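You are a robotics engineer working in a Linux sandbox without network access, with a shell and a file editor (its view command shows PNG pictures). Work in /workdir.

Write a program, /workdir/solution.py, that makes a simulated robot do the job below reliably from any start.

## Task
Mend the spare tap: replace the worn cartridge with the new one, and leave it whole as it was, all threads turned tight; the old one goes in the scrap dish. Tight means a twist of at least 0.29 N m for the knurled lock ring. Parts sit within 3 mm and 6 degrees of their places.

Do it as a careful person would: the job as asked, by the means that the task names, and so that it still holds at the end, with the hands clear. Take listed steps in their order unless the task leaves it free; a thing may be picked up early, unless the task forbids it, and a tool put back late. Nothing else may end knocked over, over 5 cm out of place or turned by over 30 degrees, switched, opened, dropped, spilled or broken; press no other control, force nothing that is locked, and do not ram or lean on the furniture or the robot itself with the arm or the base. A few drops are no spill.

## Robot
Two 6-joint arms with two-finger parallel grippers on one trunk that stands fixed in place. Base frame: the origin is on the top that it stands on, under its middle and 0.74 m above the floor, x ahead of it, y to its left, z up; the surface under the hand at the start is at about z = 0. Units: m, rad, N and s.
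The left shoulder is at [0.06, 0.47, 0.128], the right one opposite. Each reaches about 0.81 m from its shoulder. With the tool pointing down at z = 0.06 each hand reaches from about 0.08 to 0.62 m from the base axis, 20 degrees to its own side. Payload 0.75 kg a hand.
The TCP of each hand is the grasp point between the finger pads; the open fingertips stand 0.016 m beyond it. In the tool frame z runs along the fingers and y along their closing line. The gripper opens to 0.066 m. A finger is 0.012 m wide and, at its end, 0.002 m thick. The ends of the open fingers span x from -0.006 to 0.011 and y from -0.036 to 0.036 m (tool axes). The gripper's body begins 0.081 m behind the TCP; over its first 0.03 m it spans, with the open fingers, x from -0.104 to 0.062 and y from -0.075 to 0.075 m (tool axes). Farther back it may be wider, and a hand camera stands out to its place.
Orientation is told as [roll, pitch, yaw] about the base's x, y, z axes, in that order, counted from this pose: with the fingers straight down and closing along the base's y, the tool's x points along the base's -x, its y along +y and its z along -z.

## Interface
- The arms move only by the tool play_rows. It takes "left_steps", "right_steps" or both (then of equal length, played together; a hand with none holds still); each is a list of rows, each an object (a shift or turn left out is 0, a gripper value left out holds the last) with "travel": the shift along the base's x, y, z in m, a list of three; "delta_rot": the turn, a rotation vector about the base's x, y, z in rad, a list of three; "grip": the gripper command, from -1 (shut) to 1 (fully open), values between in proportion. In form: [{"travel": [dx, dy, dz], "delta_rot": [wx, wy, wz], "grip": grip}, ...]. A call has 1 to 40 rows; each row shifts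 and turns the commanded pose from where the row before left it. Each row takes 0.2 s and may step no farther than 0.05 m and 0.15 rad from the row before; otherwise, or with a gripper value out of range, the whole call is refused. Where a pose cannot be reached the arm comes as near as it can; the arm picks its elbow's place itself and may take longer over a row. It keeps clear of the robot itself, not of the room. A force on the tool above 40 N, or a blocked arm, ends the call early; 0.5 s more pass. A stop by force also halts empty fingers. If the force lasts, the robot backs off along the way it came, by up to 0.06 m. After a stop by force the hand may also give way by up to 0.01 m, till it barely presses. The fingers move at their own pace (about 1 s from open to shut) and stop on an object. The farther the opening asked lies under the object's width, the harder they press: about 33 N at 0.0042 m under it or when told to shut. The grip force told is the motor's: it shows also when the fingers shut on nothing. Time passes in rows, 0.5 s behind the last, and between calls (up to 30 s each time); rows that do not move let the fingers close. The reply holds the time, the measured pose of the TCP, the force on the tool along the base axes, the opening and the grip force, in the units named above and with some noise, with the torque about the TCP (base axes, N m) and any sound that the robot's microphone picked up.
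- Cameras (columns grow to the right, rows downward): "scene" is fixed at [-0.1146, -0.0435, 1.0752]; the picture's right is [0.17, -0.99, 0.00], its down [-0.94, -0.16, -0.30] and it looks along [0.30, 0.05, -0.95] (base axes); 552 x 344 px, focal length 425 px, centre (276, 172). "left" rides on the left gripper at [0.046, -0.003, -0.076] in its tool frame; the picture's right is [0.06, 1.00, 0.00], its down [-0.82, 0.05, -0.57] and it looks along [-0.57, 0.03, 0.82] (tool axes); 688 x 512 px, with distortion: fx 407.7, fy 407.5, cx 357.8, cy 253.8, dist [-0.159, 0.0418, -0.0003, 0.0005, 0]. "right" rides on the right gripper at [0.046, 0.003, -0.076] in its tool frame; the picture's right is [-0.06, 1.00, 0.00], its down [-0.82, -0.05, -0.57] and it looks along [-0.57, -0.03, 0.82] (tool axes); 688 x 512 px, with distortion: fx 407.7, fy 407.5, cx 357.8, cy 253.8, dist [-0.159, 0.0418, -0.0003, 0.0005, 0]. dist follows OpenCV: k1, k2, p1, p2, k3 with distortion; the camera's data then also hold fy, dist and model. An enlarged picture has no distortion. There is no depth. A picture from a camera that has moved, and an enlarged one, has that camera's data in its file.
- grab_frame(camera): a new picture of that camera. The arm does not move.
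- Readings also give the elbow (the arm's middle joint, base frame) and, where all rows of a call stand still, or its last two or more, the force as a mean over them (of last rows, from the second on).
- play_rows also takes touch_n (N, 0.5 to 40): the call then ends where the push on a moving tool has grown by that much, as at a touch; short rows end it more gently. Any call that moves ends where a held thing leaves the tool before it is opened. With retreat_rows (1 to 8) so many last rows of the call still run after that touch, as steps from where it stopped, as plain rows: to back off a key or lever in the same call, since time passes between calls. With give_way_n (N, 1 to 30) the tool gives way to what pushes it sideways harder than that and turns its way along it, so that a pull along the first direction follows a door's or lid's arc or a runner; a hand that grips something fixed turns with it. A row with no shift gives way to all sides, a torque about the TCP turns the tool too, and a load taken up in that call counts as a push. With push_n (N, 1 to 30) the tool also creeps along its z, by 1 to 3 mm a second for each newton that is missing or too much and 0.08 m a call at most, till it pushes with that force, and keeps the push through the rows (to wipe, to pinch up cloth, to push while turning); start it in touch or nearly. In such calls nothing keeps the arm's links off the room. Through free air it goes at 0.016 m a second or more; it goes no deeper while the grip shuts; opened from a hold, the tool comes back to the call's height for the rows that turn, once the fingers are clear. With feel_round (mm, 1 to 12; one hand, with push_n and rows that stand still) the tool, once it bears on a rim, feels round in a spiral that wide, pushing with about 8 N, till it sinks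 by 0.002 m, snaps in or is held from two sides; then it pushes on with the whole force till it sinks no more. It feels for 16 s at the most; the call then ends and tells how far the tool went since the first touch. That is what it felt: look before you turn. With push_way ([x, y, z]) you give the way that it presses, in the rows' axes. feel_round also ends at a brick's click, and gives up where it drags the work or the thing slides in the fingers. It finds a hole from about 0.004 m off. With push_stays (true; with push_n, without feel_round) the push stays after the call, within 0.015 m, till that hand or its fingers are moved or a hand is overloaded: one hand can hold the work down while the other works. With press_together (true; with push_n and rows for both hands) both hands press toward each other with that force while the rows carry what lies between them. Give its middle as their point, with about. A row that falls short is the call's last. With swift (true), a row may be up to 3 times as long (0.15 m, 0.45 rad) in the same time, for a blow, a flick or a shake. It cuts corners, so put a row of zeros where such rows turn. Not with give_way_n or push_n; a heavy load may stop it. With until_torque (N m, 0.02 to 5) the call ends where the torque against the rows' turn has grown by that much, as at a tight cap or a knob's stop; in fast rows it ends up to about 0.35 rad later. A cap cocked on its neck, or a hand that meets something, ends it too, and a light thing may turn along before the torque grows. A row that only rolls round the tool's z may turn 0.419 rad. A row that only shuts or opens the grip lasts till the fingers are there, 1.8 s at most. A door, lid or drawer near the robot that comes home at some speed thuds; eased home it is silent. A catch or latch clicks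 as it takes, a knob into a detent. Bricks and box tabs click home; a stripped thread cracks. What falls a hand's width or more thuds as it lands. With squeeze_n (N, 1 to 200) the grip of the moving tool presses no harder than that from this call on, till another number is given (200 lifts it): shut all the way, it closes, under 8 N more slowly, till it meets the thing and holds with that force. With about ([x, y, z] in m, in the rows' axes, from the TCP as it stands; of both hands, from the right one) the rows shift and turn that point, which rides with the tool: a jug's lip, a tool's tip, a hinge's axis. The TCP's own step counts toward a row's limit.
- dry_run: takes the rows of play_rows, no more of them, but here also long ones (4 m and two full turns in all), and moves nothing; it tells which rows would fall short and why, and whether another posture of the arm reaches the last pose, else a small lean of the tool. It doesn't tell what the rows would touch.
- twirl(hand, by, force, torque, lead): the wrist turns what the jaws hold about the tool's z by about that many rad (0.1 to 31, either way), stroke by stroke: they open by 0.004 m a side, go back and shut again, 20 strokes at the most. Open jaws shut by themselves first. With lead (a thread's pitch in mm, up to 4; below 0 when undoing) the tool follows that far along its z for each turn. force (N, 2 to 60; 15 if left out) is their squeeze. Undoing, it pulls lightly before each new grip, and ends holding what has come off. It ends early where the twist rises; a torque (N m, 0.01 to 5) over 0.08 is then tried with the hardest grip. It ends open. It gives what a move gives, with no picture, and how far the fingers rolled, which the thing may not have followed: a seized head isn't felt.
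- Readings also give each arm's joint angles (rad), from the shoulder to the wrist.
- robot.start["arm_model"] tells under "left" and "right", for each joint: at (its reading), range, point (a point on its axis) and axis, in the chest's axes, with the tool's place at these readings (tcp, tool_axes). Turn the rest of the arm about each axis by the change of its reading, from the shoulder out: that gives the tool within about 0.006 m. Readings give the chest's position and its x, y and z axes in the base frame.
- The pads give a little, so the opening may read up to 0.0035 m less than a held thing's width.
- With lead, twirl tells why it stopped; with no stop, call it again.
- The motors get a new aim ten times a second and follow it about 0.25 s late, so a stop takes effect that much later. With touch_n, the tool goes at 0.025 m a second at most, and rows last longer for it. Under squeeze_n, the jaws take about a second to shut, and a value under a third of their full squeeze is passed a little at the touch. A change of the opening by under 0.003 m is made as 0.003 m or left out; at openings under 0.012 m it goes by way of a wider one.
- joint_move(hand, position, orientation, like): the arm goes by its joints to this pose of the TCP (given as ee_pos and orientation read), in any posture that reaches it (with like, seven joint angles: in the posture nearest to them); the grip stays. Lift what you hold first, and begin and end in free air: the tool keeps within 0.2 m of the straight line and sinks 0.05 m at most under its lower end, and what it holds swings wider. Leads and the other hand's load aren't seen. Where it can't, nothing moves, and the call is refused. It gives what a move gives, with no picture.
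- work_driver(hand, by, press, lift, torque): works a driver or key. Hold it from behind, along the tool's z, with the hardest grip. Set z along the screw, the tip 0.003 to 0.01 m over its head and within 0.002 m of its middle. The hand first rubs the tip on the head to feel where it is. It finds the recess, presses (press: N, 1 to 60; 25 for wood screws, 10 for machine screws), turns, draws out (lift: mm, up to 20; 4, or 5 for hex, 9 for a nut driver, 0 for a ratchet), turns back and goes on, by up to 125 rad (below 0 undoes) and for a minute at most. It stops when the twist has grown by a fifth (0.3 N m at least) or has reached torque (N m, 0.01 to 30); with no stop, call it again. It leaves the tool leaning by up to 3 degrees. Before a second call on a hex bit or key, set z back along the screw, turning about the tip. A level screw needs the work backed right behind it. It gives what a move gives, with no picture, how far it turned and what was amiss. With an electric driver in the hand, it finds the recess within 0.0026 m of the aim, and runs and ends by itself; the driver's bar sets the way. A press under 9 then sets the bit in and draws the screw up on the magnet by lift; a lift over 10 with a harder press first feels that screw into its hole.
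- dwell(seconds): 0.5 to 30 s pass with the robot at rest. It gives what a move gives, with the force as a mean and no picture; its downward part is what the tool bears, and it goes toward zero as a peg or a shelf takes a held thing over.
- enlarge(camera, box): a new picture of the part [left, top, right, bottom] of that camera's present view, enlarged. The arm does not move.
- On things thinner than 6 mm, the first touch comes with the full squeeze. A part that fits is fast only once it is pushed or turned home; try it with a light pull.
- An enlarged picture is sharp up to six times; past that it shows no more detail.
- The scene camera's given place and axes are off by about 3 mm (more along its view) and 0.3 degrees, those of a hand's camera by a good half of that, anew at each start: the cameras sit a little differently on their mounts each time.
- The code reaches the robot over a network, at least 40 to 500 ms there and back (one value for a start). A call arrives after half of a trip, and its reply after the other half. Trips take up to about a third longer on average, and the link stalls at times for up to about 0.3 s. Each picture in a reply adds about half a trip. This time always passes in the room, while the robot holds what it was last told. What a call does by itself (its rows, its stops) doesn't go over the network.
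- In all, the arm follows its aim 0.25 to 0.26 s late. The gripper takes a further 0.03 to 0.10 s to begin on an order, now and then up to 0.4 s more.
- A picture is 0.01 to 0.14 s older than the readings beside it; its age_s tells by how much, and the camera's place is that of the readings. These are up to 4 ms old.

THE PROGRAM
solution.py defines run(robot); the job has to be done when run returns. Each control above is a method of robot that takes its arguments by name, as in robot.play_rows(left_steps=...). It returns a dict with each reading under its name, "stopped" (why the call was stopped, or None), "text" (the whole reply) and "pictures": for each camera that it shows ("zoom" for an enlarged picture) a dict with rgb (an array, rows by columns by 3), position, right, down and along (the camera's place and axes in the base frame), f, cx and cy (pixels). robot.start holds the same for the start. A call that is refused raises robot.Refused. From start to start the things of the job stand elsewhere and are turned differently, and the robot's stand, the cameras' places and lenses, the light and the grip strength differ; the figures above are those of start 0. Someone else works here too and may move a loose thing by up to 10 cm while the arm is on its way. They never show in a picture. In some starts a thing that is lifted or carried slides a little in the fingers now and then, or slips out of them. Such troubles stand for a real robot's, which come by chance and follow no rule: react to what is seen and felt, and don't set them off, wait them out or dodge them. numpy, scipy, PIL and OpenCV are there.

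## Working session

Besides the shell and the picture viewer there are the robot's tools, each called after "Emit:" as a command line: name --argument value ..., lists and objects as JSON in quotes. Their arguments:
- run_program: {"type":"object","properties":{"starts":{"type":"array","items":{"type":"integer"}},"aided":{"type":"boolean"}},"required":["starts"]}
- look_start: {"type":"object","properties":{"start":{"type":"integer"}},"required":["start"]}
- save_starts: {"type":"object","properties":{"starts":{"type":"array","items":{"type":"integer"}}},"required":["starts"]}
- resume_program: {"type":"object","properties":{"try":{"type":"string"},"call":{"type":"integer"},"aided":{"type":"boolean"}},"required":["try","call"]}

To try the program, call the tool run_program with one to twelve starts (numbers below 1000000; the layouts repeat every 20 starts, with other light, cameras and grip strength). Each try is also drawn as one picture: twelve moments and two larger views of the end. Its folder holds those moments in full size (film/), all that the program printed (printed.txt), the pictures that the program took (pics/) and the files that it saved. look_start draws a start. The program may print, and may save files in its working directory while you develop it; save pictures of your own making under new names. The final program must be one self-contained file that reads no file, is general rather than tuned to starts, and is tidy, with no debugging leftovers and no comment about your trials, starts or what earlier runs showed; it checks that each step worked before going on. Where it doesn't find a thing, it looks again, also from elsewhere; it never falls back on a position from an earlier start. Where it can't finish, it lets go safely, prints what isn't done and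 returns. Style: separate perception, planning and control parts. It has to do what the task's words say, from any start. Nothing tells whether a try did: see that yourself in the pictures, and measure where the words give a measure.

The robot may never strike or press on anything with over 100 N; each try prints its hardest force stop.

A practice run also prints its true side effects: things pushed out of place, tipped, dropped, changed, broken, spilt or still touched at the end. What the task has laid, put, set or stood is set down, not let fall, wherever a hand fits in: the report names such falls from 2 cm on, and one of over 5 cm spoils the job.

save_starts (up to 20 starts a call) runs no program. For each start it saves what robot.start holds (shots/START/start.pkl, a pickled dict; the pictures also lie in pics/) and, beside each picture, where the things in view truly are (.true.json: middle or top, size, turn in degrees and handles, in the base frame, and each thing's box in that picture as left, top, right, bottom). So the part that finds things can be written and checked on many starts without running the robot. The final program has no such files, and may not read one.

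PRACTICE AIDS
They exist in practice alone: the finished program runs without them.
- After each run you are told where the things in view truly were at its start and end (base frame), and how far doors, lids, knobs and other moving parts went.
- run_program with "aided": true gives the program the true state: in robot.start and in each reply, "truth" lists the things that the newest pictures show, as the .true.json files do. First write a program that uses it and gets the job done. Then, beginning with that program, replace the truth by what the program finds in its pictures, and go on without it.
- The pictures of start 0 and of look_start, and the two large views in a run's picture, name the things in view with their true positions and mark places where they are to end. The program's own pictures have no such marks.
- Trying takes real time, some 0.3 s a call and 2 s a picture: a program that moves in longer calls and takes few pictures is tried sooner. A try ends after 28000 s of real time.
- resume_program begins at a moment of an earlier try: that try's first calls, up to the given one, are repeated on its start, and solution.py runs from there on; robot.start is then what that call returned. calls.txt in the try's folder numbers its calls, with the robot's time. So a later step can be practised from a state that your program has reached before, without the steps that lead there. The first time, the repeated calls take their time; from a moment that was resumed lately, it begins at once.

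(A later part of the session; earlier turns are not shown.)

```bash
cd /workdir && cat dev/inner.py && OMP_NUM_THREADS=1 python3 dev/inner.py 059; ls -la pics/z2.png
```

```text
exec(open('/workdir/dev/lib.py').read())
# contact sheet of the left pictures of one run, or of the inner parts for many
if sys.argv[1]=='all':
    ims=[]
    for f in sorted(glob.glob(f'/workdir/runs/{sys.argv[2]}/pics/*.png'))[3:]:
        im=cv2.resize(cv2.imread(f),(258,192),interpolation=cv2.INTER_AREA); cv2.putText(im,os.path.basename(f)[:5],(2,14),0,0.5,(0,255,255)); ims.append(im)
    a,b=map(int,sys.argv[3:5]) if len(sys.argv)>3 else (0,99)
    print(len(ims)); sheet(ims[a:b],6)
else:
    ims=[]
    for d in sorted(glob.glob(f'/workdir/runs/{sys.argv[1]}*')):
        best=None
        for f in sorted(glob.glob(d+'/pics/*left.png')):
            p=loadpic(f); w=(slice(60,200),slice(280,440)); red=(p.colour('red')[w]>1.5).sum(); blue=(p.colour('blue')[w]>1).sum(); yel=(p.colour('yellow')[w]>1).sum()
            if red>700 and blue>150 and yel>2000: best=f
        if best is None: print('none',d); continue
        im=cv2.imread(best)[20:260,240:480].copy(); cv2.putText(im,d[-8:]+' '+os.path.basename(best)[:3],(2,14),0,0.5,(0,255,255)); ims.append(im)
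    sheet(ims,5,f='/workdir/pics/z2.png')
-rw-r--r-- 1 agent agent 1204050 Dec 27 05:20 pics/z2.png
```

View /workdir/pics/z2.png

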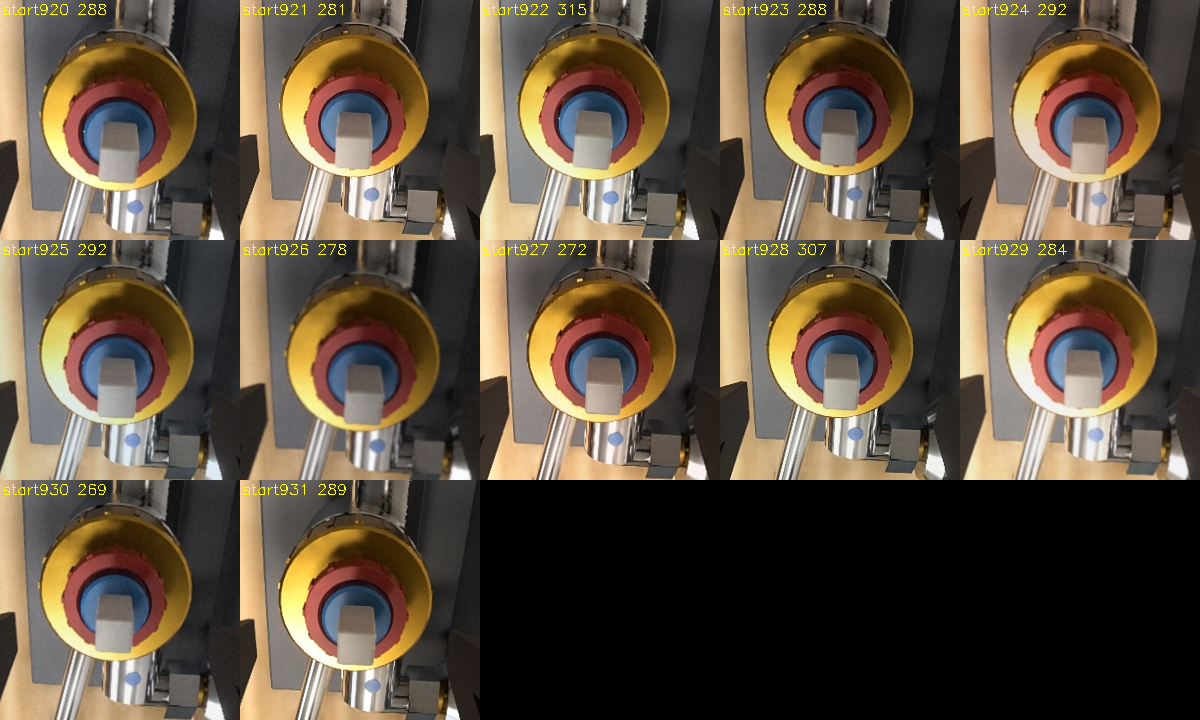

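Emit:
run_program --starts '[932,933,934,935,936,937,938,939,951,954,956,958]'

```text
start 932: the program ran to its end; ended at 746 s after 322 calls; force stops 0; side effects: none; picture: runs/060_start932/film.png
truly, at the start (base frame, m): new cartridge middle [0.268, -0.155, 0.047], turned -60.0 degrees; cover dome middle [0.223, 0.03, 0.129], turned -90.0 degrees; tap handle middle [0.19, 0.03, 0.168], turned -90.0 degrees; scrap dish inside top [0.168, -0.245, 0.013], turned -90.0 degrees; scrap dish middle [0.168, -0.245, 0.022], turned -90.0 degrees; tap stand middle [0.231, 0.003, 0.065], turned -90.0 degrees; tap leaflet middle [0.427, 0.045, 0.133], turned -90.0 degrees; tap parts board middle [0.208, 0.03, 0.01], turned -90.0 degrees; yellow t-shirt middle [0.369, -0.507, 0.037], its own corners (two of the hem, then the upper outer ends) [[0.373, -0.586, 0.006], [0.365, -0.514, 0.006], [0.467, -0.458, 0.006], [0.292, -0.562, 0.006]], the middle of its top edge [0.392, -0.423, 0.01], 21% lying open; washing basket middle [0.378, -0.51, 0.04], turned 0.0 degrees; trap leaflet middle [0.667, 0.462, 0.133], turned -90.0 degrees
truly, at the end (base frame, m): cover dome middle [0.223, 0.03, 0.129], turned -88.0 degrees; tap handle middle [0.19, 0.029, 0.168], turned -90.0 degrees; worn cartridge middle [0.17, -0.239, 0.051], turned -91.0 degrees; scrap dish inside top [0.168, -0.245, 0.013], turned -90.0 degrees; scrap dish middle [0.168, -0.245, 0.022], turned -90.0 degrees; yellow t-shirt middle [0.369, -0.507, 0.037], its own corners (two of the hem, then the upper outer ends) [[0.373, -0.586, 0.006], [0.365, -0.514, 0.006], [0.467, -0.458, 0.006], [0.292, -0.562, 0.006]], the middle of its top edge [0.392, -0.423, 0.01], 21% lying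 open; washing basket middle [0.378, -0.51, 0.04], turned 0.0 degrees; tap stand middle [0.23, 0.003, 0.065], turned -90.0 degrees; tap leaflet middle [0.427, 0.045, 0.133], turned -90.0 degrees; tap parts board middle [0.208, 0.03, 0.01], turned -90.0 degrees; trap leaflet middle [0.667, 0.462, 0.133], turned -90.0 degrees
Trying again: the new cartridge does not go down.
The lock ring is tight: the wrist read 0.54 N m.
The tap is mended and the worn cartridge is in the scrap dish.

start 933: the program ran to its end; ended at 711 s after 296 calls; force stops 0; side effects: none; picture: runs/060_start933/film.png
truly, at the start (base frame, m): new cartridge middle [0.268, -0.155, 0.047], turned -60.0 degrees; cover dome middle [0.223, 0.03, 0.129], turned -90.0 degrees; tap handle middle [0.19, 0.03, 0.168], turned -90.0 degrees; scrap dish inside top [0.168, -0.245, 0.013], turned -90.0 degrees; scrap dish middle [0.168, -0.245, 0.022], turned -90.0 degrees; tap stand middle [0.231, 0.003, 0.065], turned -90.0 degrees; tap leaflet middle [0.442, 0.073, 0.133], turned -86.0 degrees; tap parts board middle [0.208, 0.03, 0.01], turned -90.0 degrees; yellow t-shirt middle [0.369, -0.507, 0.037], its own corners (two of the hem, then the upper outer ends) [[0.373, -0.586, 0.006], [0.365, -0.514, 0.006], [0.467, -0.458, 0.006], [0.292, -0.562, 0.006]], the middle of its top edge [0.392, -0.423, 0.01], 21% lying open; washing basket middle [0.378, -0.51, 0.04], turned 0.0 degrees; trap leaflet middle [0.667, 0.462, 0.133], turned -90.0 degrees
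truly, at the end (base frame, m): cover dome middle [0.223, 0.029, 0.129], turned -90.0 degrees; tap handle middle [0.19, 0.03, 0.168], turned -91.0 degrees; worn cartridge middle [0.166, -0.243, 0.051], turned -85.0 degrees; scrap dish inside top [0.168, -0.245, 0.013], turned -90.0 degrees; scrap dish middle [0.168, -0.245, 0.022], turned -90.0 degrees; yellow t-shirt middle [0.369, -0.507, 0.037], its own corners (two of the hem, then the upper outer ends) [[0.373, -0.586, 0.006], [0.365, -0.514, 0.006], [0.467, -0.458, 0.006], [0.292, -0.562, 0.006]], the middle of its top edge [0.392, -0.423, 0.01], 21% lying open; washing basket middle [0.378, -0.51, 0.04], turned 0.0 degrees; tap stand middle [0.231, 0.002, 0.065], turned -90.0 degrees; tap leaflet middle [0.442, 0.073, 0.133], turned -86.0 degrees; tap parts board middle [0.208, 0.03, 0.01], turned -90.0 degrees; trap leaflet middle [0.667, 0.462, 0.133], turned -90.0 degrees
The lock ring is tight: the wrist read 0.52 N m.
The tap is mended and the worn cartridge is in the scrap dish.

start 934: the program ran to its end; ended at 762 s after 306 calls; force stops 0; side effects: none; picture: runs/060_start934/film.png
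truly, at the start (base frame, m): new cartridge middle [0.218, -0.205, 0.047], turned -60.0 degrees; cover dome middle [0.173, -0.02, 0.129], turned -90.0 degrees; tap handle middle [0.14, -0.02, 0.168], turned -90.0 degrees; scrap dish inside top [0.118, -0.295, 0.013], turned -90.0 degrees; scrap dish middle [0.118, -0.295, 0.022], turned -90.0 degrees; trap leaflet middle [0.617, 0.412, 0.133], turned -90.0 degrees; yellow t-shirt middle [0.319, -0.557, 0.037], its own corners (two of the hem, then the upper outer ends) [[0.323, -0.636, 0.006], [0.315, -0.564, 0.006], [0.417, -0.508, 0.006], [0.242, -0.612, 0.006]], the middle of its top edge [0.342, -0.473, 0.01], 21% lying open; washing basket middle [0.328, -0.56, 0.04], turned 0.0 degrees; tap stand middle [0.181, -0.047, 0.065], turned -90.0 degrees
truly, at the end (base frame, m): cover dome middle [0.173, -0.02, 0.129], turned -90.0 degrees; tap handle middle [0.14, -0.019, 0.168], turned -92.0 degrees; worn cartridge middle [0.119, -0.294, 0.051], turned -90.0 degrees; scrap dish inside top [0.118, -0.295, 0.013], turned -90.0 degrees; scrap dish middle [0.118, -0.295, 0.022], turned -90.0 degrees; yellow t-shirt middle [0.319, -0.557, 0.037], its own corners (two of the hem, then the upper outer ends) [[0.323, -0.636, 0.006], [0.315, -0.564, 0.006], [0.417, -0.508, 0.006], [0.242, -0.612, 0.006]], the middle of its top edge [0.342, -0.473, 0.01], 21% lying open; washing basket middle [0.328, -0.56, 0.04], turned 0.0 degrees; tap leaflet middle [0.39, 0.066, 0.133], turned -88.0 degrees; tap stand middle [0.181, -0.047, 0.065], turned -90.0 degrees; tap parts board middle [0.158, -0.02, 0.01], turned -90.0 degrees; trap leaflet middle [0.617, 0.412, 0.133], turned -90.0 degrees
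The lock ring is tight: the wrist read 0.56 N m.
The tap is mended and the worn cartridge is in the scrap dish.

start 935: the program ran to its end; ended at 698 s after 298 calls; force stops 0; side effects: none; picture: runs/060_start935/film.png
truly, at the start (base frame, m): new cartridge middle [0.268, -0.155, 0.047], turned -60.0 degrees; cover dome middle [0.223, 0.03, 0.129], turned -90.0 degrees; tap handle middle [0.19, 0.03, 0.168], turned -90.0 degrees; scrap dish inside top [0.168, -0.245, 0.013], turned -90.0 degrees; tap stand middle [0.231, 0.003, 0.065], turned -90.0 degrees; tap leaflet middle [0.452, 0.002, 0.133], turned -91.0 degrees; tap parts board middle [0.208, 0.03, 0.01], turned -90.0 degrees; scrap dish middle [0.168, -0.245, 0.022], turned -90.0 degrees; filter leaflet middle [0.667, 0.03, 0.133], turned -90.0 degrees; yellow t-shirt middle [0.369, -0.507, 0.037], its own corners (two of the hem, then the upper outer ends) [[0.373, -0.586, 0.006], [0.365, -0.514, 0.006], [0.467, -0.458, 0.006], [0.292, -0.562, 0.006]], the middle of its top edge [0.392, -0.423, 0.01], 21% lying open
truly, at the end (base frame, m): cover dome middle [0.223, 0.03, 0.129], turned -90.0 degrees; tap handle middle [0.19, 0.03, 0.168], turned -90.0 degrees; worn cartridge middle [0.168, -0.241, 0.051], turned -89.0 degrees; scrap dish inside top [0.168, -0.245, 0.013], turned -90.0 degrees; scrap dish middle [0.168, -0.245, 0.022], turned -90.0 degrees; yellow t-shirt middle [0.369, -0.507, 0.037], its own corners (two of the hem, then the upper outer ends) [[0.373, -0.586, 0.006], [0.365, -0.514, 0.006], [0.467, -0.458, 0.006], [0.292, -0.562, 0.006]], the middle of its top edge [0.392, -0.423, 0.01], 21% lying open; washing basket middle [0.378, -0.51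, 0.04], turned 0.0 degrees; tap stand middle [0.231, 0.003, 0.065], turned -90.0 degrees; tap parts board middle [0.208, 0.03, 0.01], turned -90.0 degrees; tap leaflet middle [0.452, 0.002, 0.133], turned -91.0 degrees; trap leaflet middle [0.667, 0.462, 0.133], turned -90.0 degrees
The lock ring is tight: the wrist read 0.59 N m.
The tap is mended and the worn cartridge is in the scrap dish.

start 936: the program ran to its end; ended at 698 s after 303 calls; force stops 0; side effects: none; picture: runs/060_start936/film.png
truly, at the start (base frame, m): new cartridge middle [0.218, -0.205, 0.047], turned -60.0 degrees; cover dome middle [0.173, -0.02, 0.129], turned -90.0 degrees; tap handle middle [0.14, -0.02, 0.168], turned -90.0 degrees; scrap dish inside top [0.118, -0.295, 0.013], turned -90.0 degrees; yellow t-shirt middle [0.319, -0.557, 0.037], its own corners (two of the hem, then the upper outer ends) [[0.323, -0.636, 0.006], [0.315, -0.564, 0.006], [0.417, -0.508, 0.006], [0.242, -0.612, 0.006]], the middle of its top edge [0.342, -0.473, 0.01], 21% lying open; scrap dish middle [0.118, -0.295, 0.022], turned -90.0 degrees; tap leaflet middle [0.387, -0.063, 0.133], turned -92.0 degrees; washing basket middle [0.328, -0.56, 0.04], turned 0.0 degrees; trap leaflet middle [0.617, 0.412, 0.133], turned -90.0 degrees; tap stand middle [0.181, -0.047, 0.065], turned -90.0 degrees
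truly, at the end (base frame, m): cover dome middle [0.173, -0.02, 0.129], turned -89.0 degrees; tap handle middle [0.14, -0.02, 0.168], turned -90.0 degrees; worn cartridge middle [0.117, -0.294, 0.051], turned -91.0 degrees; scrap dish inside top [0.118, -0.295, 0.013], turned -90.0 degrees; scrap dish middle [0.118, -0.295, 0.022], turned -90.0 degrees; yellow t-shirt middle [0.319, -0.557, 0.037], its own corners (two of the hem, then the upper outer ends) [[0.323, -0.636, 0.006], [0.315, -0.564, 0.006], [0.417, -0.508, 0.006], [0.242, -0.612, 0.006]], the middle of its top edge [0.342, -0.473, 0.01], 21% lying open; washing basket middle [0.328, -0.56, 0.04], turned 0.0 degrees; tap stand middle [0.181, -0.048, 0.065], turned -90.0 degrees; tap leaflet middle [0.387, -0.063, 0.133], turned -92.0 degrees; tap parts board middle [0.158, -0.02, 0.01], turned -90.0 degrees; trap leaflet middle [0.617, 0.412, 0.133], turned -90.0 degrees
Trying again: the left hand was stopped on its way.
The lock ring is tight: the wrist read 0.52 N m.
The tap is mended and the worn cartridge is in the scrap dish.

start 937: the program ran to its end; ended at 730 s after 304 calls; force stops 0; side effects: none; picture: runs/060_start937/film.png
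truly, at the start (base frame, m): new cartridge middle [0.268, -0.155, 0.047], turned -60.0 degrees; cover dome middle [0.223, 0.03, 0.129], turned -90.0 degrees; tap handle middle [0.19, 0.03, 0.168], turned -90.0 degrees; scrap dish inside top [0.168, -0.245, 0.013], turned -90.0 degrees; scrap dish middle [0.168, -0.245, 0.022], turned -90.0 degrees; tap leaflet middle [0.442, 0.011, 0.133], turned -86.0 degrees; tap stand middle [0.231, 0.003, 0.065], turned -90.0 degrees; tap parts board middle [0.208, 0.03, 0.01], turned -90.0 degrees; yellow t-shirt middle [0.369, -0.507, 0.037], its own corners (two of the hem, then the upper outer ends) [[0.373, -0.586, 0.006], [0.365, -0.514, 0.006], [0.467, -0.458, 0.006], [0.292, -0.562, 0.006]], the middle of its top edge [0.392, -0.423, 0.01], 21% lying open; washing basket middle [0.378, -0.51, 0.04], turned 0.0 degrees; trap leaflet middle [0.667, 0.462, 0.133], turned -90.0 degrees
truly, at the end (base frame, m): cover dome middle [0.223, 0.03, 0.129], turned -90.0 degrees; tap handle middle [0.19, 0.03, 0.168], turned -90.0 degrees; worn cartridge middle [0.169, -0.244, 0.051], turned -89.0 degrees; scrap dish inside top [0.168, -0.245, 0.013], turned -90.0 degrees; scrap dish middle [0.168, -0.245, 0.022], turned -90.0 degrees; yellow t-shirt middle [0.369, -0.507, 0.037], its own corners (two of the hem, then the upper outer ends) [[0.373, -0.586, 0.006], [0.365, -0.514, 0.006], [0.467, -0.458, 0.006], [0.292, -0.562, 0.006]], the middle of its top edge [0.392, -0.423, 0.01], 21% lying open; washing basket middle [0.378, -0.51, 0.04], turned 0.0 degrees; tap stand middle [0.23, 0.003, 0.065], turned -90.0 degrees; tap parts board middle [0.208, 0.03, 0.01], turned -90.0 degrees; tap leaflet middle [0.442, 0.011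, 0.133], turned -86.0 degrees; trap leaflet middle [0.667, 0.462, 0.133], turned -90.0 degrees
The lock ring is tight: the wrist read 0.67 N m.
The tap is mended and the worn cartridge is in the scrap dish.

start 938: the program ran to its end; ended at 710 s after 305 calls; force stops 0; side effects: none; picture: runs/060_start938/film.png
truly, at the start (base frame, m): new cartridge middle [0.218, -0.205, 0.047], turned -60.0 degrees; cover dome middle [0.173, -0.02, 0.129], turned -90.0 degrees; tap handle middle [0.14, -0.02, 0.168], turned -90.0 degrees; scrap dish inside top [0.118, -0.295, 0.013], turned -90.0 degrees; yellow t-shirt middle [0.319, -0.557, 0.037], its own corners (two of the hem, then the upper outer ends) [[0.323, -0.636, 0.006], [0.315, -0.564, 0.006], [0.417, -0.508, 0.006], [0.242, -0.612, 0.006]], the middle of its top edge [0.342, -0.473, 0.01], 21% lying open; washing basket middle [0.328, -0.56, 0.04], turned 0.0 degrees; trap leaflet middle [0.617, 0.412, 0.133], turned -90.0 degrees; scrap dish middle [0.118, -0.295, 0.022], turned -90.0 degrees
truly, at the end (base frame, m): cover dome middle [0.173, -0.02, 0.129], turned -90.0 degrees; tap handle middle [0.14, -0.02, 0.168], turned -90.0 degrees; worn cartridge middle [0.119, -0.294, 0.051], turned -90.0 degrees; scrap dish inside top [0.118, -0.295, 0.013], turned -90.0 degrees; scrap dish middle [0.118, -0.295, 0.022], turned -90.0 degrees; yellow t-shirt middle [0.319, -0.557, 0.037], its own corners (two of the hem, then the upper outer ends) [[0.323, -0.636, 0.006], [0.315, -0.564, 0.006], [0.417, -0.508, 0.006], [0.242, -0.612, 0.006]], the middle of its top edge [0.342, -0.473, 0.01], 21% lying open; washing basket middle [0.328, -0.56, 0.04], turned 0.0 degrees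; tap leaflet middle [0.393, 0.039, 0.133], turned -92.0 degrees; tap stand middle [0.18, -0.047, 0.065], turned -90.0 degrees; tap parts board middle [0.158, -0.02, 0.01], turned -90.0 degrees; trap leaflet middle [0.617, 0.412, 0.133], turned -90.0 degrees
The lock ring is tight: the wrist read 0.55 N m.
The tap is mended and the worn cartridge is in the scrap dish.

start 939: the program ran to its end; ended at 661 s after 296 calls; force stops 0; side effects: none; picture: runs/060_start939/film.png
truly, at the start (base frame, m): new cartridge middle [0.268, -0.155, 0.047], turned -60.0 degrees; cover dome middle [0.223, 0.03, 0.129], turned -90.0 degrees; tap handle middle [0.19, 0.03, 0.168], turned -90.0 degrees; scrap dish inside top [0.168, -0.245, 0.013], turned -90.0 degrees; tap stand middle [0.231, 0.003, 0.065], turned -90.0 degrees; tap leaflet middle [0.435, -0.014, 0.133], turned -90.0 degrees; tap parts board middle [0.208, 0.03, 0.01], turned -90.0 degrees; scrap dish middle [0.168, -0.245, 0.022], turned -90.0 degrees; yellow t-shirt middle [0.369, -0.507, 0.037], its own corners (two of the hem, then the upper outer ends) [[0.373, -0.586, 0.006], [0.365, -0.514, 0.006], [0.467, -0.458, 0.006], [0.292, -0.562, 0.006]], the middle of its top edge [0.392, -0.423, 0.01], 21% lying open; washing basket middle [0.378, -0.51, 0.04], turned 0.0 degrees; filter leaflet middle [0.667, 0.03, 0.133], turned -90.0 degrees
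truly, at the end (base frame, m): cover dome middle [0.223, 0.029, 0.129], turned -90.0 degrees; tap handle middle [0.19, 0.029, 0.168], turned -90.0 degrees; worn cartridge middle [0.167, -0.247, 0.051], turned -90.0 degrees; scrap dish inside top [0.168, -0.245, 0.013], turned -90.0 degrees; scrap dish middle [0.168, -0.245, 0.022], turned -90.0 degrees; yellow t-shirt middle [0.369, -0.507, 0.037], its own corners (two of the hem, then the upper outer ends) [[0.373, -0.586, 0.006], [0.365, -0.514, 0.006], [0.467, -0.458, 0.006], [0.292, -0.562, 0.006]], the middle of its top edge [0.392, -0.423, 0.01], 21% lying open; washing basket middle [0.378, -0.51, 0.04], turned 0.0 degrees; tap stand middle [0.231, 0.002, 0.065], turned -90.0 degrees; tap leaflet middle [0.435, -0.014, 0.133], turned -90.0 degrees; tap parts board middle [0.208, 0.03, 0.01], turned -90.0 degrees; trap leaflet middle [0.667, 0.462, 0.133], turned -90.0 degrees
The lock ring is tight: the wrist read 0.63 N m.
The tap is mended and the worn cartridge is in the scrap dish.

start 951: the program ran to its end; ended at 685 s after 296 calls; force stops 0; side effects: none; picture: runs/060_start951/film.png
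truly, at the start (base frame, m): new cartridge middle [0.218, -0.205, 0.047], turned -60.0 degrees; cover dome middle [0.173, -0.02, 0.129], turned -90.0 degrees; tap handle middle [0.14, -0.02, 0.168], turned -90.0 degrees; scrap dish inside top [0.118, -0.295, 0.013], turned -90.0 degrees; yellow t-shirt middle [0.319, -0.557, 0.037], its own corners (two of the hem, then the upper outer ends) [[0.323, -0.636, 0.006], [0.315, -0.564, 0.006], [0.417, -0.508, 0.006], [0.242, -0.612, 0.006]], the middle of its top edge [0.342, -0.473, 0.01], 21% lying open; washing basket middle [0.328, -0.56, 0.04], turned 0.0 degrees; scrap dish middle [0.118, -0.295, 0.022], turned -90.0 degrees; trap leaflet middle [0.617, 0.412, 0.133], turned -90.0 degrees; tap leaflet middle [0.391, -0.049, 0.133], turned -85.0 degrees
truly, at the end (base frame, m): cover dome middle [0.173, -0.022, 0.129], turned -90.0 degrees; tap handle middle [0.14, -0.022, 0.168], turned -89.0 degrees; worn cartridge middle [0.119, -0.293, 0.051], turned -90.0 degrees; scrap dish inside top [0.118, -0.294, 0.013], turned -90.0 degrees; scrap dish middle [0.118, -0.294, 0.022], turned -90.0 degrees; yellow t-shirt middle [0.319, -0.557, 0.037], its own corners (two of the hem, then the upper outer ends) [[0.323, -0.636, 0.006], [0.315, -0.564, 0.006], [0.417, -0.508, 0.006], [0.242, -0.612, 0.006]], the middle of its top edge [0.342, -0.473, 0.01], 21% lying open; washing basket middle [0.328, -0.56, 0.04], turned 0.0 degrees; tap stand middle [0.181, -0.049, 0.065], turned -90.0 degrees; tap leaflet middle [0.391, -0.049, 0.133], turned -85.0 degrees; tap parts board middle [0.158, -0.021, 0.01], turned -90.0 degrees; trap leaflet middle [0.617, 0.412, 0.133], turned -90.0 degrees
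Trying again: the heat limit ring is not in the fingers.
The lock ring is tight: the wrist read 0.56 N m.
The tap is mended and the worn cartridge is in the scrap dish.

start 954: the program ran to its end; ended at 745 s after 313 calls; force stops 0; side effects: none; picture: runs/060_start954/film.png
truly, at the start (base frame, m): new cartridge middle [0.218, -0.205, 0.047], turned -60.0 degrees; cover dome middle [0.173, -0.02, 0.129], turned -90.0 degrees; tap handle middle [0.14, -0.02, 0.168], turned -90.0 degrees; scrap dish inside top [0.118, -0.295, 0.013], turned -90.0 degrees; yellow t-shirt middle [0.319, -0.557, 0.037], its own corners (two of the hem, then the upper outer ends) [[0.323, -0.636, 0.006], [0.315, -0.564, 0.006], [0.417, -0.508, 0.006], [0.242, -0.612, 0.006]], the middle of its top edge [0.342, -0.473, 0.01], 21% lying open; washing basket middle [0.328, -0.56, 0.04], turned 0.0 degrees; trap leaflet middle [0.617, 0.412, 0.133], turned -90.0 degrees; scrap dish middle [0.118, -0.295, 0.022], turned -90.0 degrees
truly, at the end (base frame, m): cover dome middle [0.172, -0.02, 0.129], turned -89.0 degrees; tap handle middle [0.139, -0.021, 0.168], turned -90.0 degrees; worn cartridge middle [0.118, -0.295, 0.051], turned -90.0 degrees; scrap dish inside top [0.118, -0.295, 0.013], turned -90.0 degrees; scrap dish middle [0.118, -0.295, 0.022], turned -90.0 degrees; yellow t-shirt middle [0.319, -0.557, 0.037], its own corners (two of the hem, then the upper outer ends) [[0.323, -0.636, 0.006], [0.315, -0.564, 0.006], [0.417, -0.508, 0.006], [0.242, -0.612, 0.006]], the middle of its top edge [0.342, -0.473, 0.01], 21% lying open; washing basket middle [0.328, -0.56, 0.04], turned 0.0 degrees; tap leaflet middle [0.39, 0.066, 0.133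], turned -88.0 degrees; tap stand middle [0.18, -0.048, 0.065], turned -90.0 degrees; tap parts board middle [0.158, -0.02, 0.01], turned -90.0 degrees; trap leaflet middle [0.617, 0.412, 0.133], turned -90.0 degrees
The lock ring is tight: the wrist read 0.59 N m.
The tap is mended and the worn cartridge is in the scrap dish.

start 956: the program ran to its end; ended at 1041 s after 410 calls; force stops 0; side effects: none; picture: runs/060_start956/film.png
truly, at the start (base frame, m): new cartridge middle [0.218, -0.205, 0.047], turned -60.0 degrees; cover dome middle [0.173, -0.02, 0.129], turned -90.0 degrees; tap handle middle [0.14, -0.02, 0.168], turned -90.0 degrees; scrap dish inside top [0.118, -0.295, 0.013], turned -90.0 degrees; scrap dish middle [0.118, -0.295, 0.022], turned -90.0 degrees; trap leaflet middle [0.617, 0.412, 0.133], turned -90.0 degrees; yellow t-shirt middle [0.319, -0.557, 0.037], its own corners (two of the hem, then the upper outer ends) [[0.323, -0.636, 0.006], [0.315, -0.564, 0.006], [0.417, -0.508, 0.006], [0.242, -0.612, 0.006]], the middle of its top edge [0.342, -0.473, 0.01], 21% lying open; washing basket middle [0.328, -0.56, 0.04], turned 0.0 degrees; tap leaflet middle [0.387, -0.063, 0.133], turned -92.0 degrees
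truly, at the end (base frame, m): cover dome middle [0.173, -0.02, 0.129], turned -90.0 degrees; tap handle middle [0.139, -0.02, 0.168], turned -90.0 degrees; worn cartridge middle [0.118, -0.293, 0.051], turned -90.0 degrees; scrap dish inside top [0.118, -0.295, 0.013], turned -90.0 degrees; scrap dish middle [0.118, -0.295, 0.022], turned -90.0 degrees; yellow t-shirt middle [0.319, -0.557, 0.037], its own corners (two of the hem, then the upper outer ends) [[0.323, -0.636, 0.006], [0.315, -0.564, 0.006], [0.417, -0.508, 0.006], [0.242, -0.612, 0.006]], the middle of its top edge [0.342, -0.473, 0.01], 21% lying open; washing basket middle [0.328, -0.56, 0.04], turned 0.0 degrees; tap stand middle [0.18, -0.047, 0.065], turned -90.0 degrees; tap leaflet middle [0.387, -0.063, 0.133], turned -92.0 degrees; tap parts board middle [0.158, -0.02, 0.01], turned -90.0 degrees; trap leaflet middle [0.617, 0.412, 0.133], turned -90.0 degrees
Trying again: the left hand was stopped on its way.
Trying again: the right hand was stopped on its way.
Trying again: the right hand was stopped on its way.
Trying again: the left hand was stopped on its way.
The lock ring is tight: the wrist read 0.62 N m.
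The tap is mended and the worn cartridge is in the scrap dish.

start 958: the program ran to its end; ended at 764 s after 321 calls; force stops 0; side effects: none; picture: runs/060_start958/film.png
truly, at the start (base frame, m): new cartridge middle [0.218, -0.205, 0.047], turned -60.0 degrees; cover dome middle [0.173, -0.02, 0.129], turned -90.0 degrees; tap handle middle [0.14, -0.02, 0.168], turned -90.0 degrees; scrap dish inside top [0.118, -0.295, 0.013], turned -90.0 degrees; yellow t-shirt middle [0.319, -0.557, 0.037], its own corners (two of the hem, then the upper outer ends) [[0.323, -0.636, 0.006], [0.315, -0.564, 0.006], [0.417, -0.508, 0.006], [0.242, -0.612, 0.006]], the middle of its top edge [0.342, -0.473, 0.01], 21% lying open; washing basket middle [0.328, -0.56, 0.04], turned 0.0 degrees; scrap dish middle [0.118, -0.295, 0.022], turned -90.0 degrees; trap leaflet middle [0.617, 0.412, 0.133], turned -90.0 degrees; tap stand middle [0.181, -0.047, 0.065], turned -90.0 degrees
truly, at the end (base frame, m): cover dome middle [0.173, -0.02, 0.129], turned -90.0 degrees; tap handle middle [0.139, -0.02, 0.168], turned -91.0 degrees; worn cartridge middle [0.119, -0.294, 0.051], turned -90.0 degrees; scrap dish inside top [0.118, -0.295, 0.013], turned -90.0 degrees; scrap dish middle [0.118, -0.295, 0.022], turned -90.0 degrees; yellow t-shirt middle [0.319, -0.557, 0.037], its own corners (two of the hem, then the upper outer ends) [[0.323, -0.636, 0.006], [0.315, -0.564, 0.006], [0.417, -0.508, 0.006], [0.242, -0.612, 0.006]], the middle of its top edge [0.342, -0.473, 0.01], 21% lying open; washing basket middle [0.328, -0.56, 0.04], turned 0.0 degrees; tap leaflet middle [0.393, 0.039, 0.133], turned -92.0 degrees; tap stand middle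 [0.18, -0.047, 0.065], turned -90.0 degrees; tap parts board middle [0.158, -0.02, 0.01], turned -90.0 degrees; trap leaflet middle [0.617, 0.412, 0.133], turned -90.0 degrees
The lock ring is tight: the wrist read 0.51 N m.
The tap is mended and the worn cartridge is in the scrap dish.
```

```bash
cd /workdir && cat dev/washers.py
```

```text
exec(open('/workdir/dev/lib.py').read())
# for each run: the last left picture before the lock ring is fetched back, in which the blue cartridge shows over the tap
ims=[]
for d in sorted(glob.glob('/workdir/runs/05[56]_*')):
    best=None
    for f in sorted(glob.glob(d+'/pics/*left.png')):
        p=loadpic(f); w=(slice(60,200),slice(280,440))
        blue=(p.colour('blue')[w]>1).sum(); yel=(p.colour('yellow')[w]>1).sum(); red=(p.colour('red')[w]>1.5).sum()
        if blue>400 and best is None: first=f; best=f; continue
        if best is not None and best==first and blue>400: best=f; break
    im=cv2.imread(best)[20:260,240:480].copy(); cv2.putText(im,d[-8:]+' '+os.path.basename(best)[:3],(2,14),0,0.5,(0,255,255)); ims.append(im)
sheet(ims,6,f='/workdir/pics/zw.png')
```

```bash
cd /workdir && export OMP_NUM_THREADS=1 && python3 dev/inner.py 060 && sed -i "s#glob.glob('/workdir/runs/05\[56\]_\*')#glob.glob('/workdir/runs/059_*')+glob.glob('/workdir/runs/060_*')#" dev/washers.py && python3 dev/washers.py; for r in 059_start928 060_start932 060_start936 060_start951 060_start956; do echo "## $r"; ls runs/$r | tr '\n' ' '; echo; cat runs/$r/printed.txt | head -8; grep -n -i -E "stopp|left the tool|thud|heard" runs/$r/calls.txt | cut -c1-220 | head -12; done; head -5 runs/060_start956/calls.txt | cut -c1-200
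```

```text
## 059_start928
calls.txt film film.png pics printed.txt solution.py 
Trying again: the new cartridge does not go down.
The lock ring is tight: the wrist read 0.57 N m.
The tap is mended and the worn cartridge is in the scrap dish.
## 060_start932
calls.txt film film.png pics printed.txt solution.py 
Trying again: the new cartridge does not go down.
The lock ring is tight: the wrist read 0.54 N m.
The tap is mended and the worn cartridge is in the scrap dish.
## 060_start936
calls.txt film film.png pics printed.txt solution.py 
Trying again: the left hand was stopped on its way.
The lock ring is tight: the wrist read 0.52 N m.
The tap is mended and the worn cartridge is in the scrap dish.
## 060_start951
calls.txt film film.png pics printed.txt solution.py 
Trying again: the heat limit ring is not in the fingers.
The lock ring is tight: the wrist read 0.56 N m.
The tap is mended and the worn cartridge is in the scrap dish.
## 060_start956
calls.txt film film.png pics printed.txt solution.py 
Trying again: the left hand was stopped on its way.
Trying again: the right hand was stopped on its way.
Trying again: the right hand was stopped on its way.
Trying again: the left hand was stopped on its way.
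The lock ring is tight: the wrist read 0.62 N m.
The tap is mended and the worn cartridge is in the scrap dish.
1 4.6 s joint_move
2 6.7 s joint_move
3 9.3 s play_rows
4 9.5 s grab_frame
5 15.1 s play_rows
```

View /workdir/pics/z2.png

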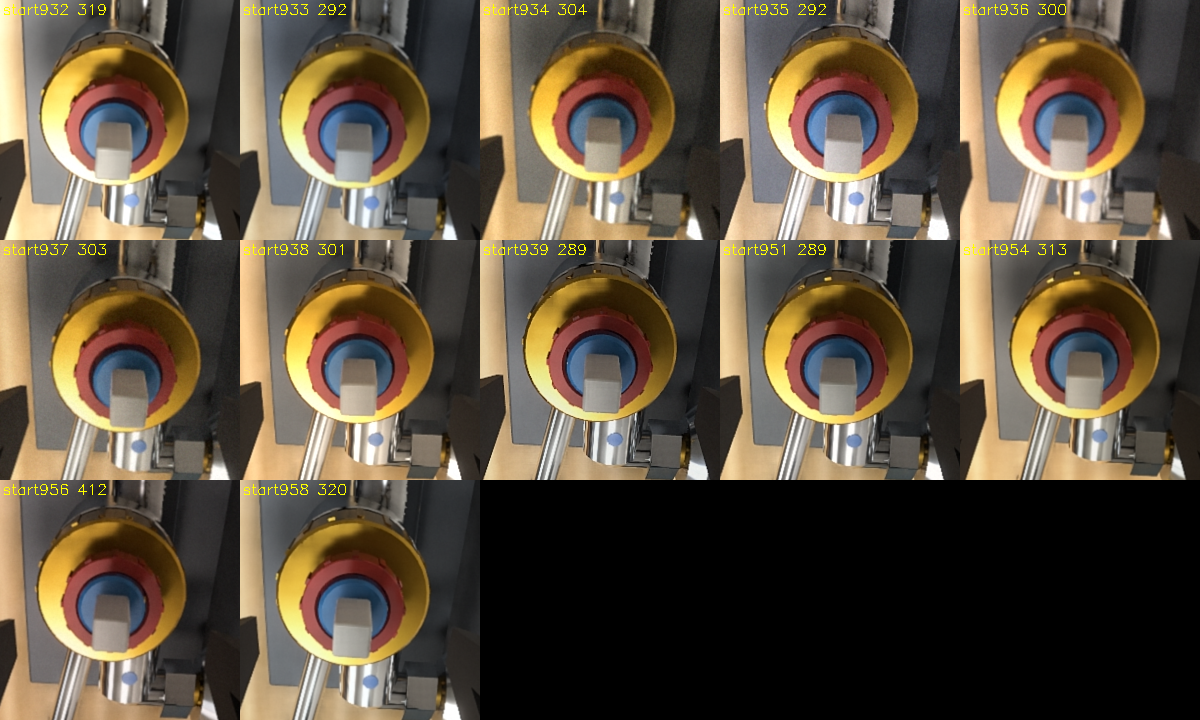

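View /workdir/pics/zw.png

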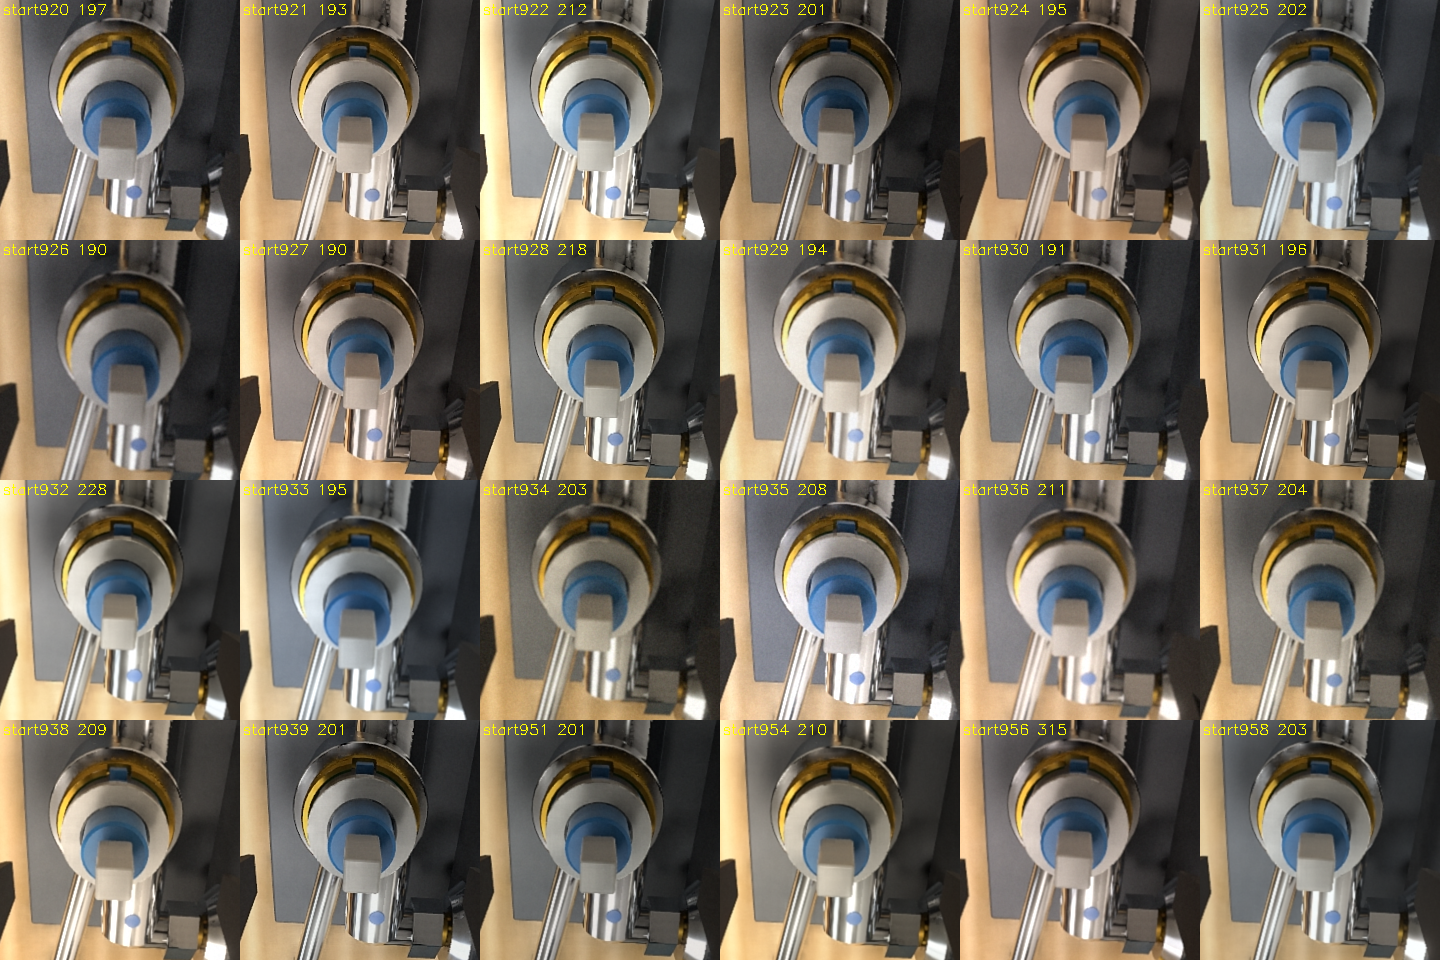

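```bash
cd /workdir && export OMP_NUM_THREADS=1 && python3 dev/inner.py all 060_start956 0 48 && cp pics/z1.png pics/z956a.png && python3 dev/inner.py all 060_start956 48 99 && cp pics/z1.png pics/z956b.png && python3 dev/inner.py all 060_start936 0 42 && cp pics/z1.png pics/z936.png && python3 dev/inner.py all 060_start951 0 30 && cp pics/z1.png pics/z951.png
```

```text
67
67
44
44
```

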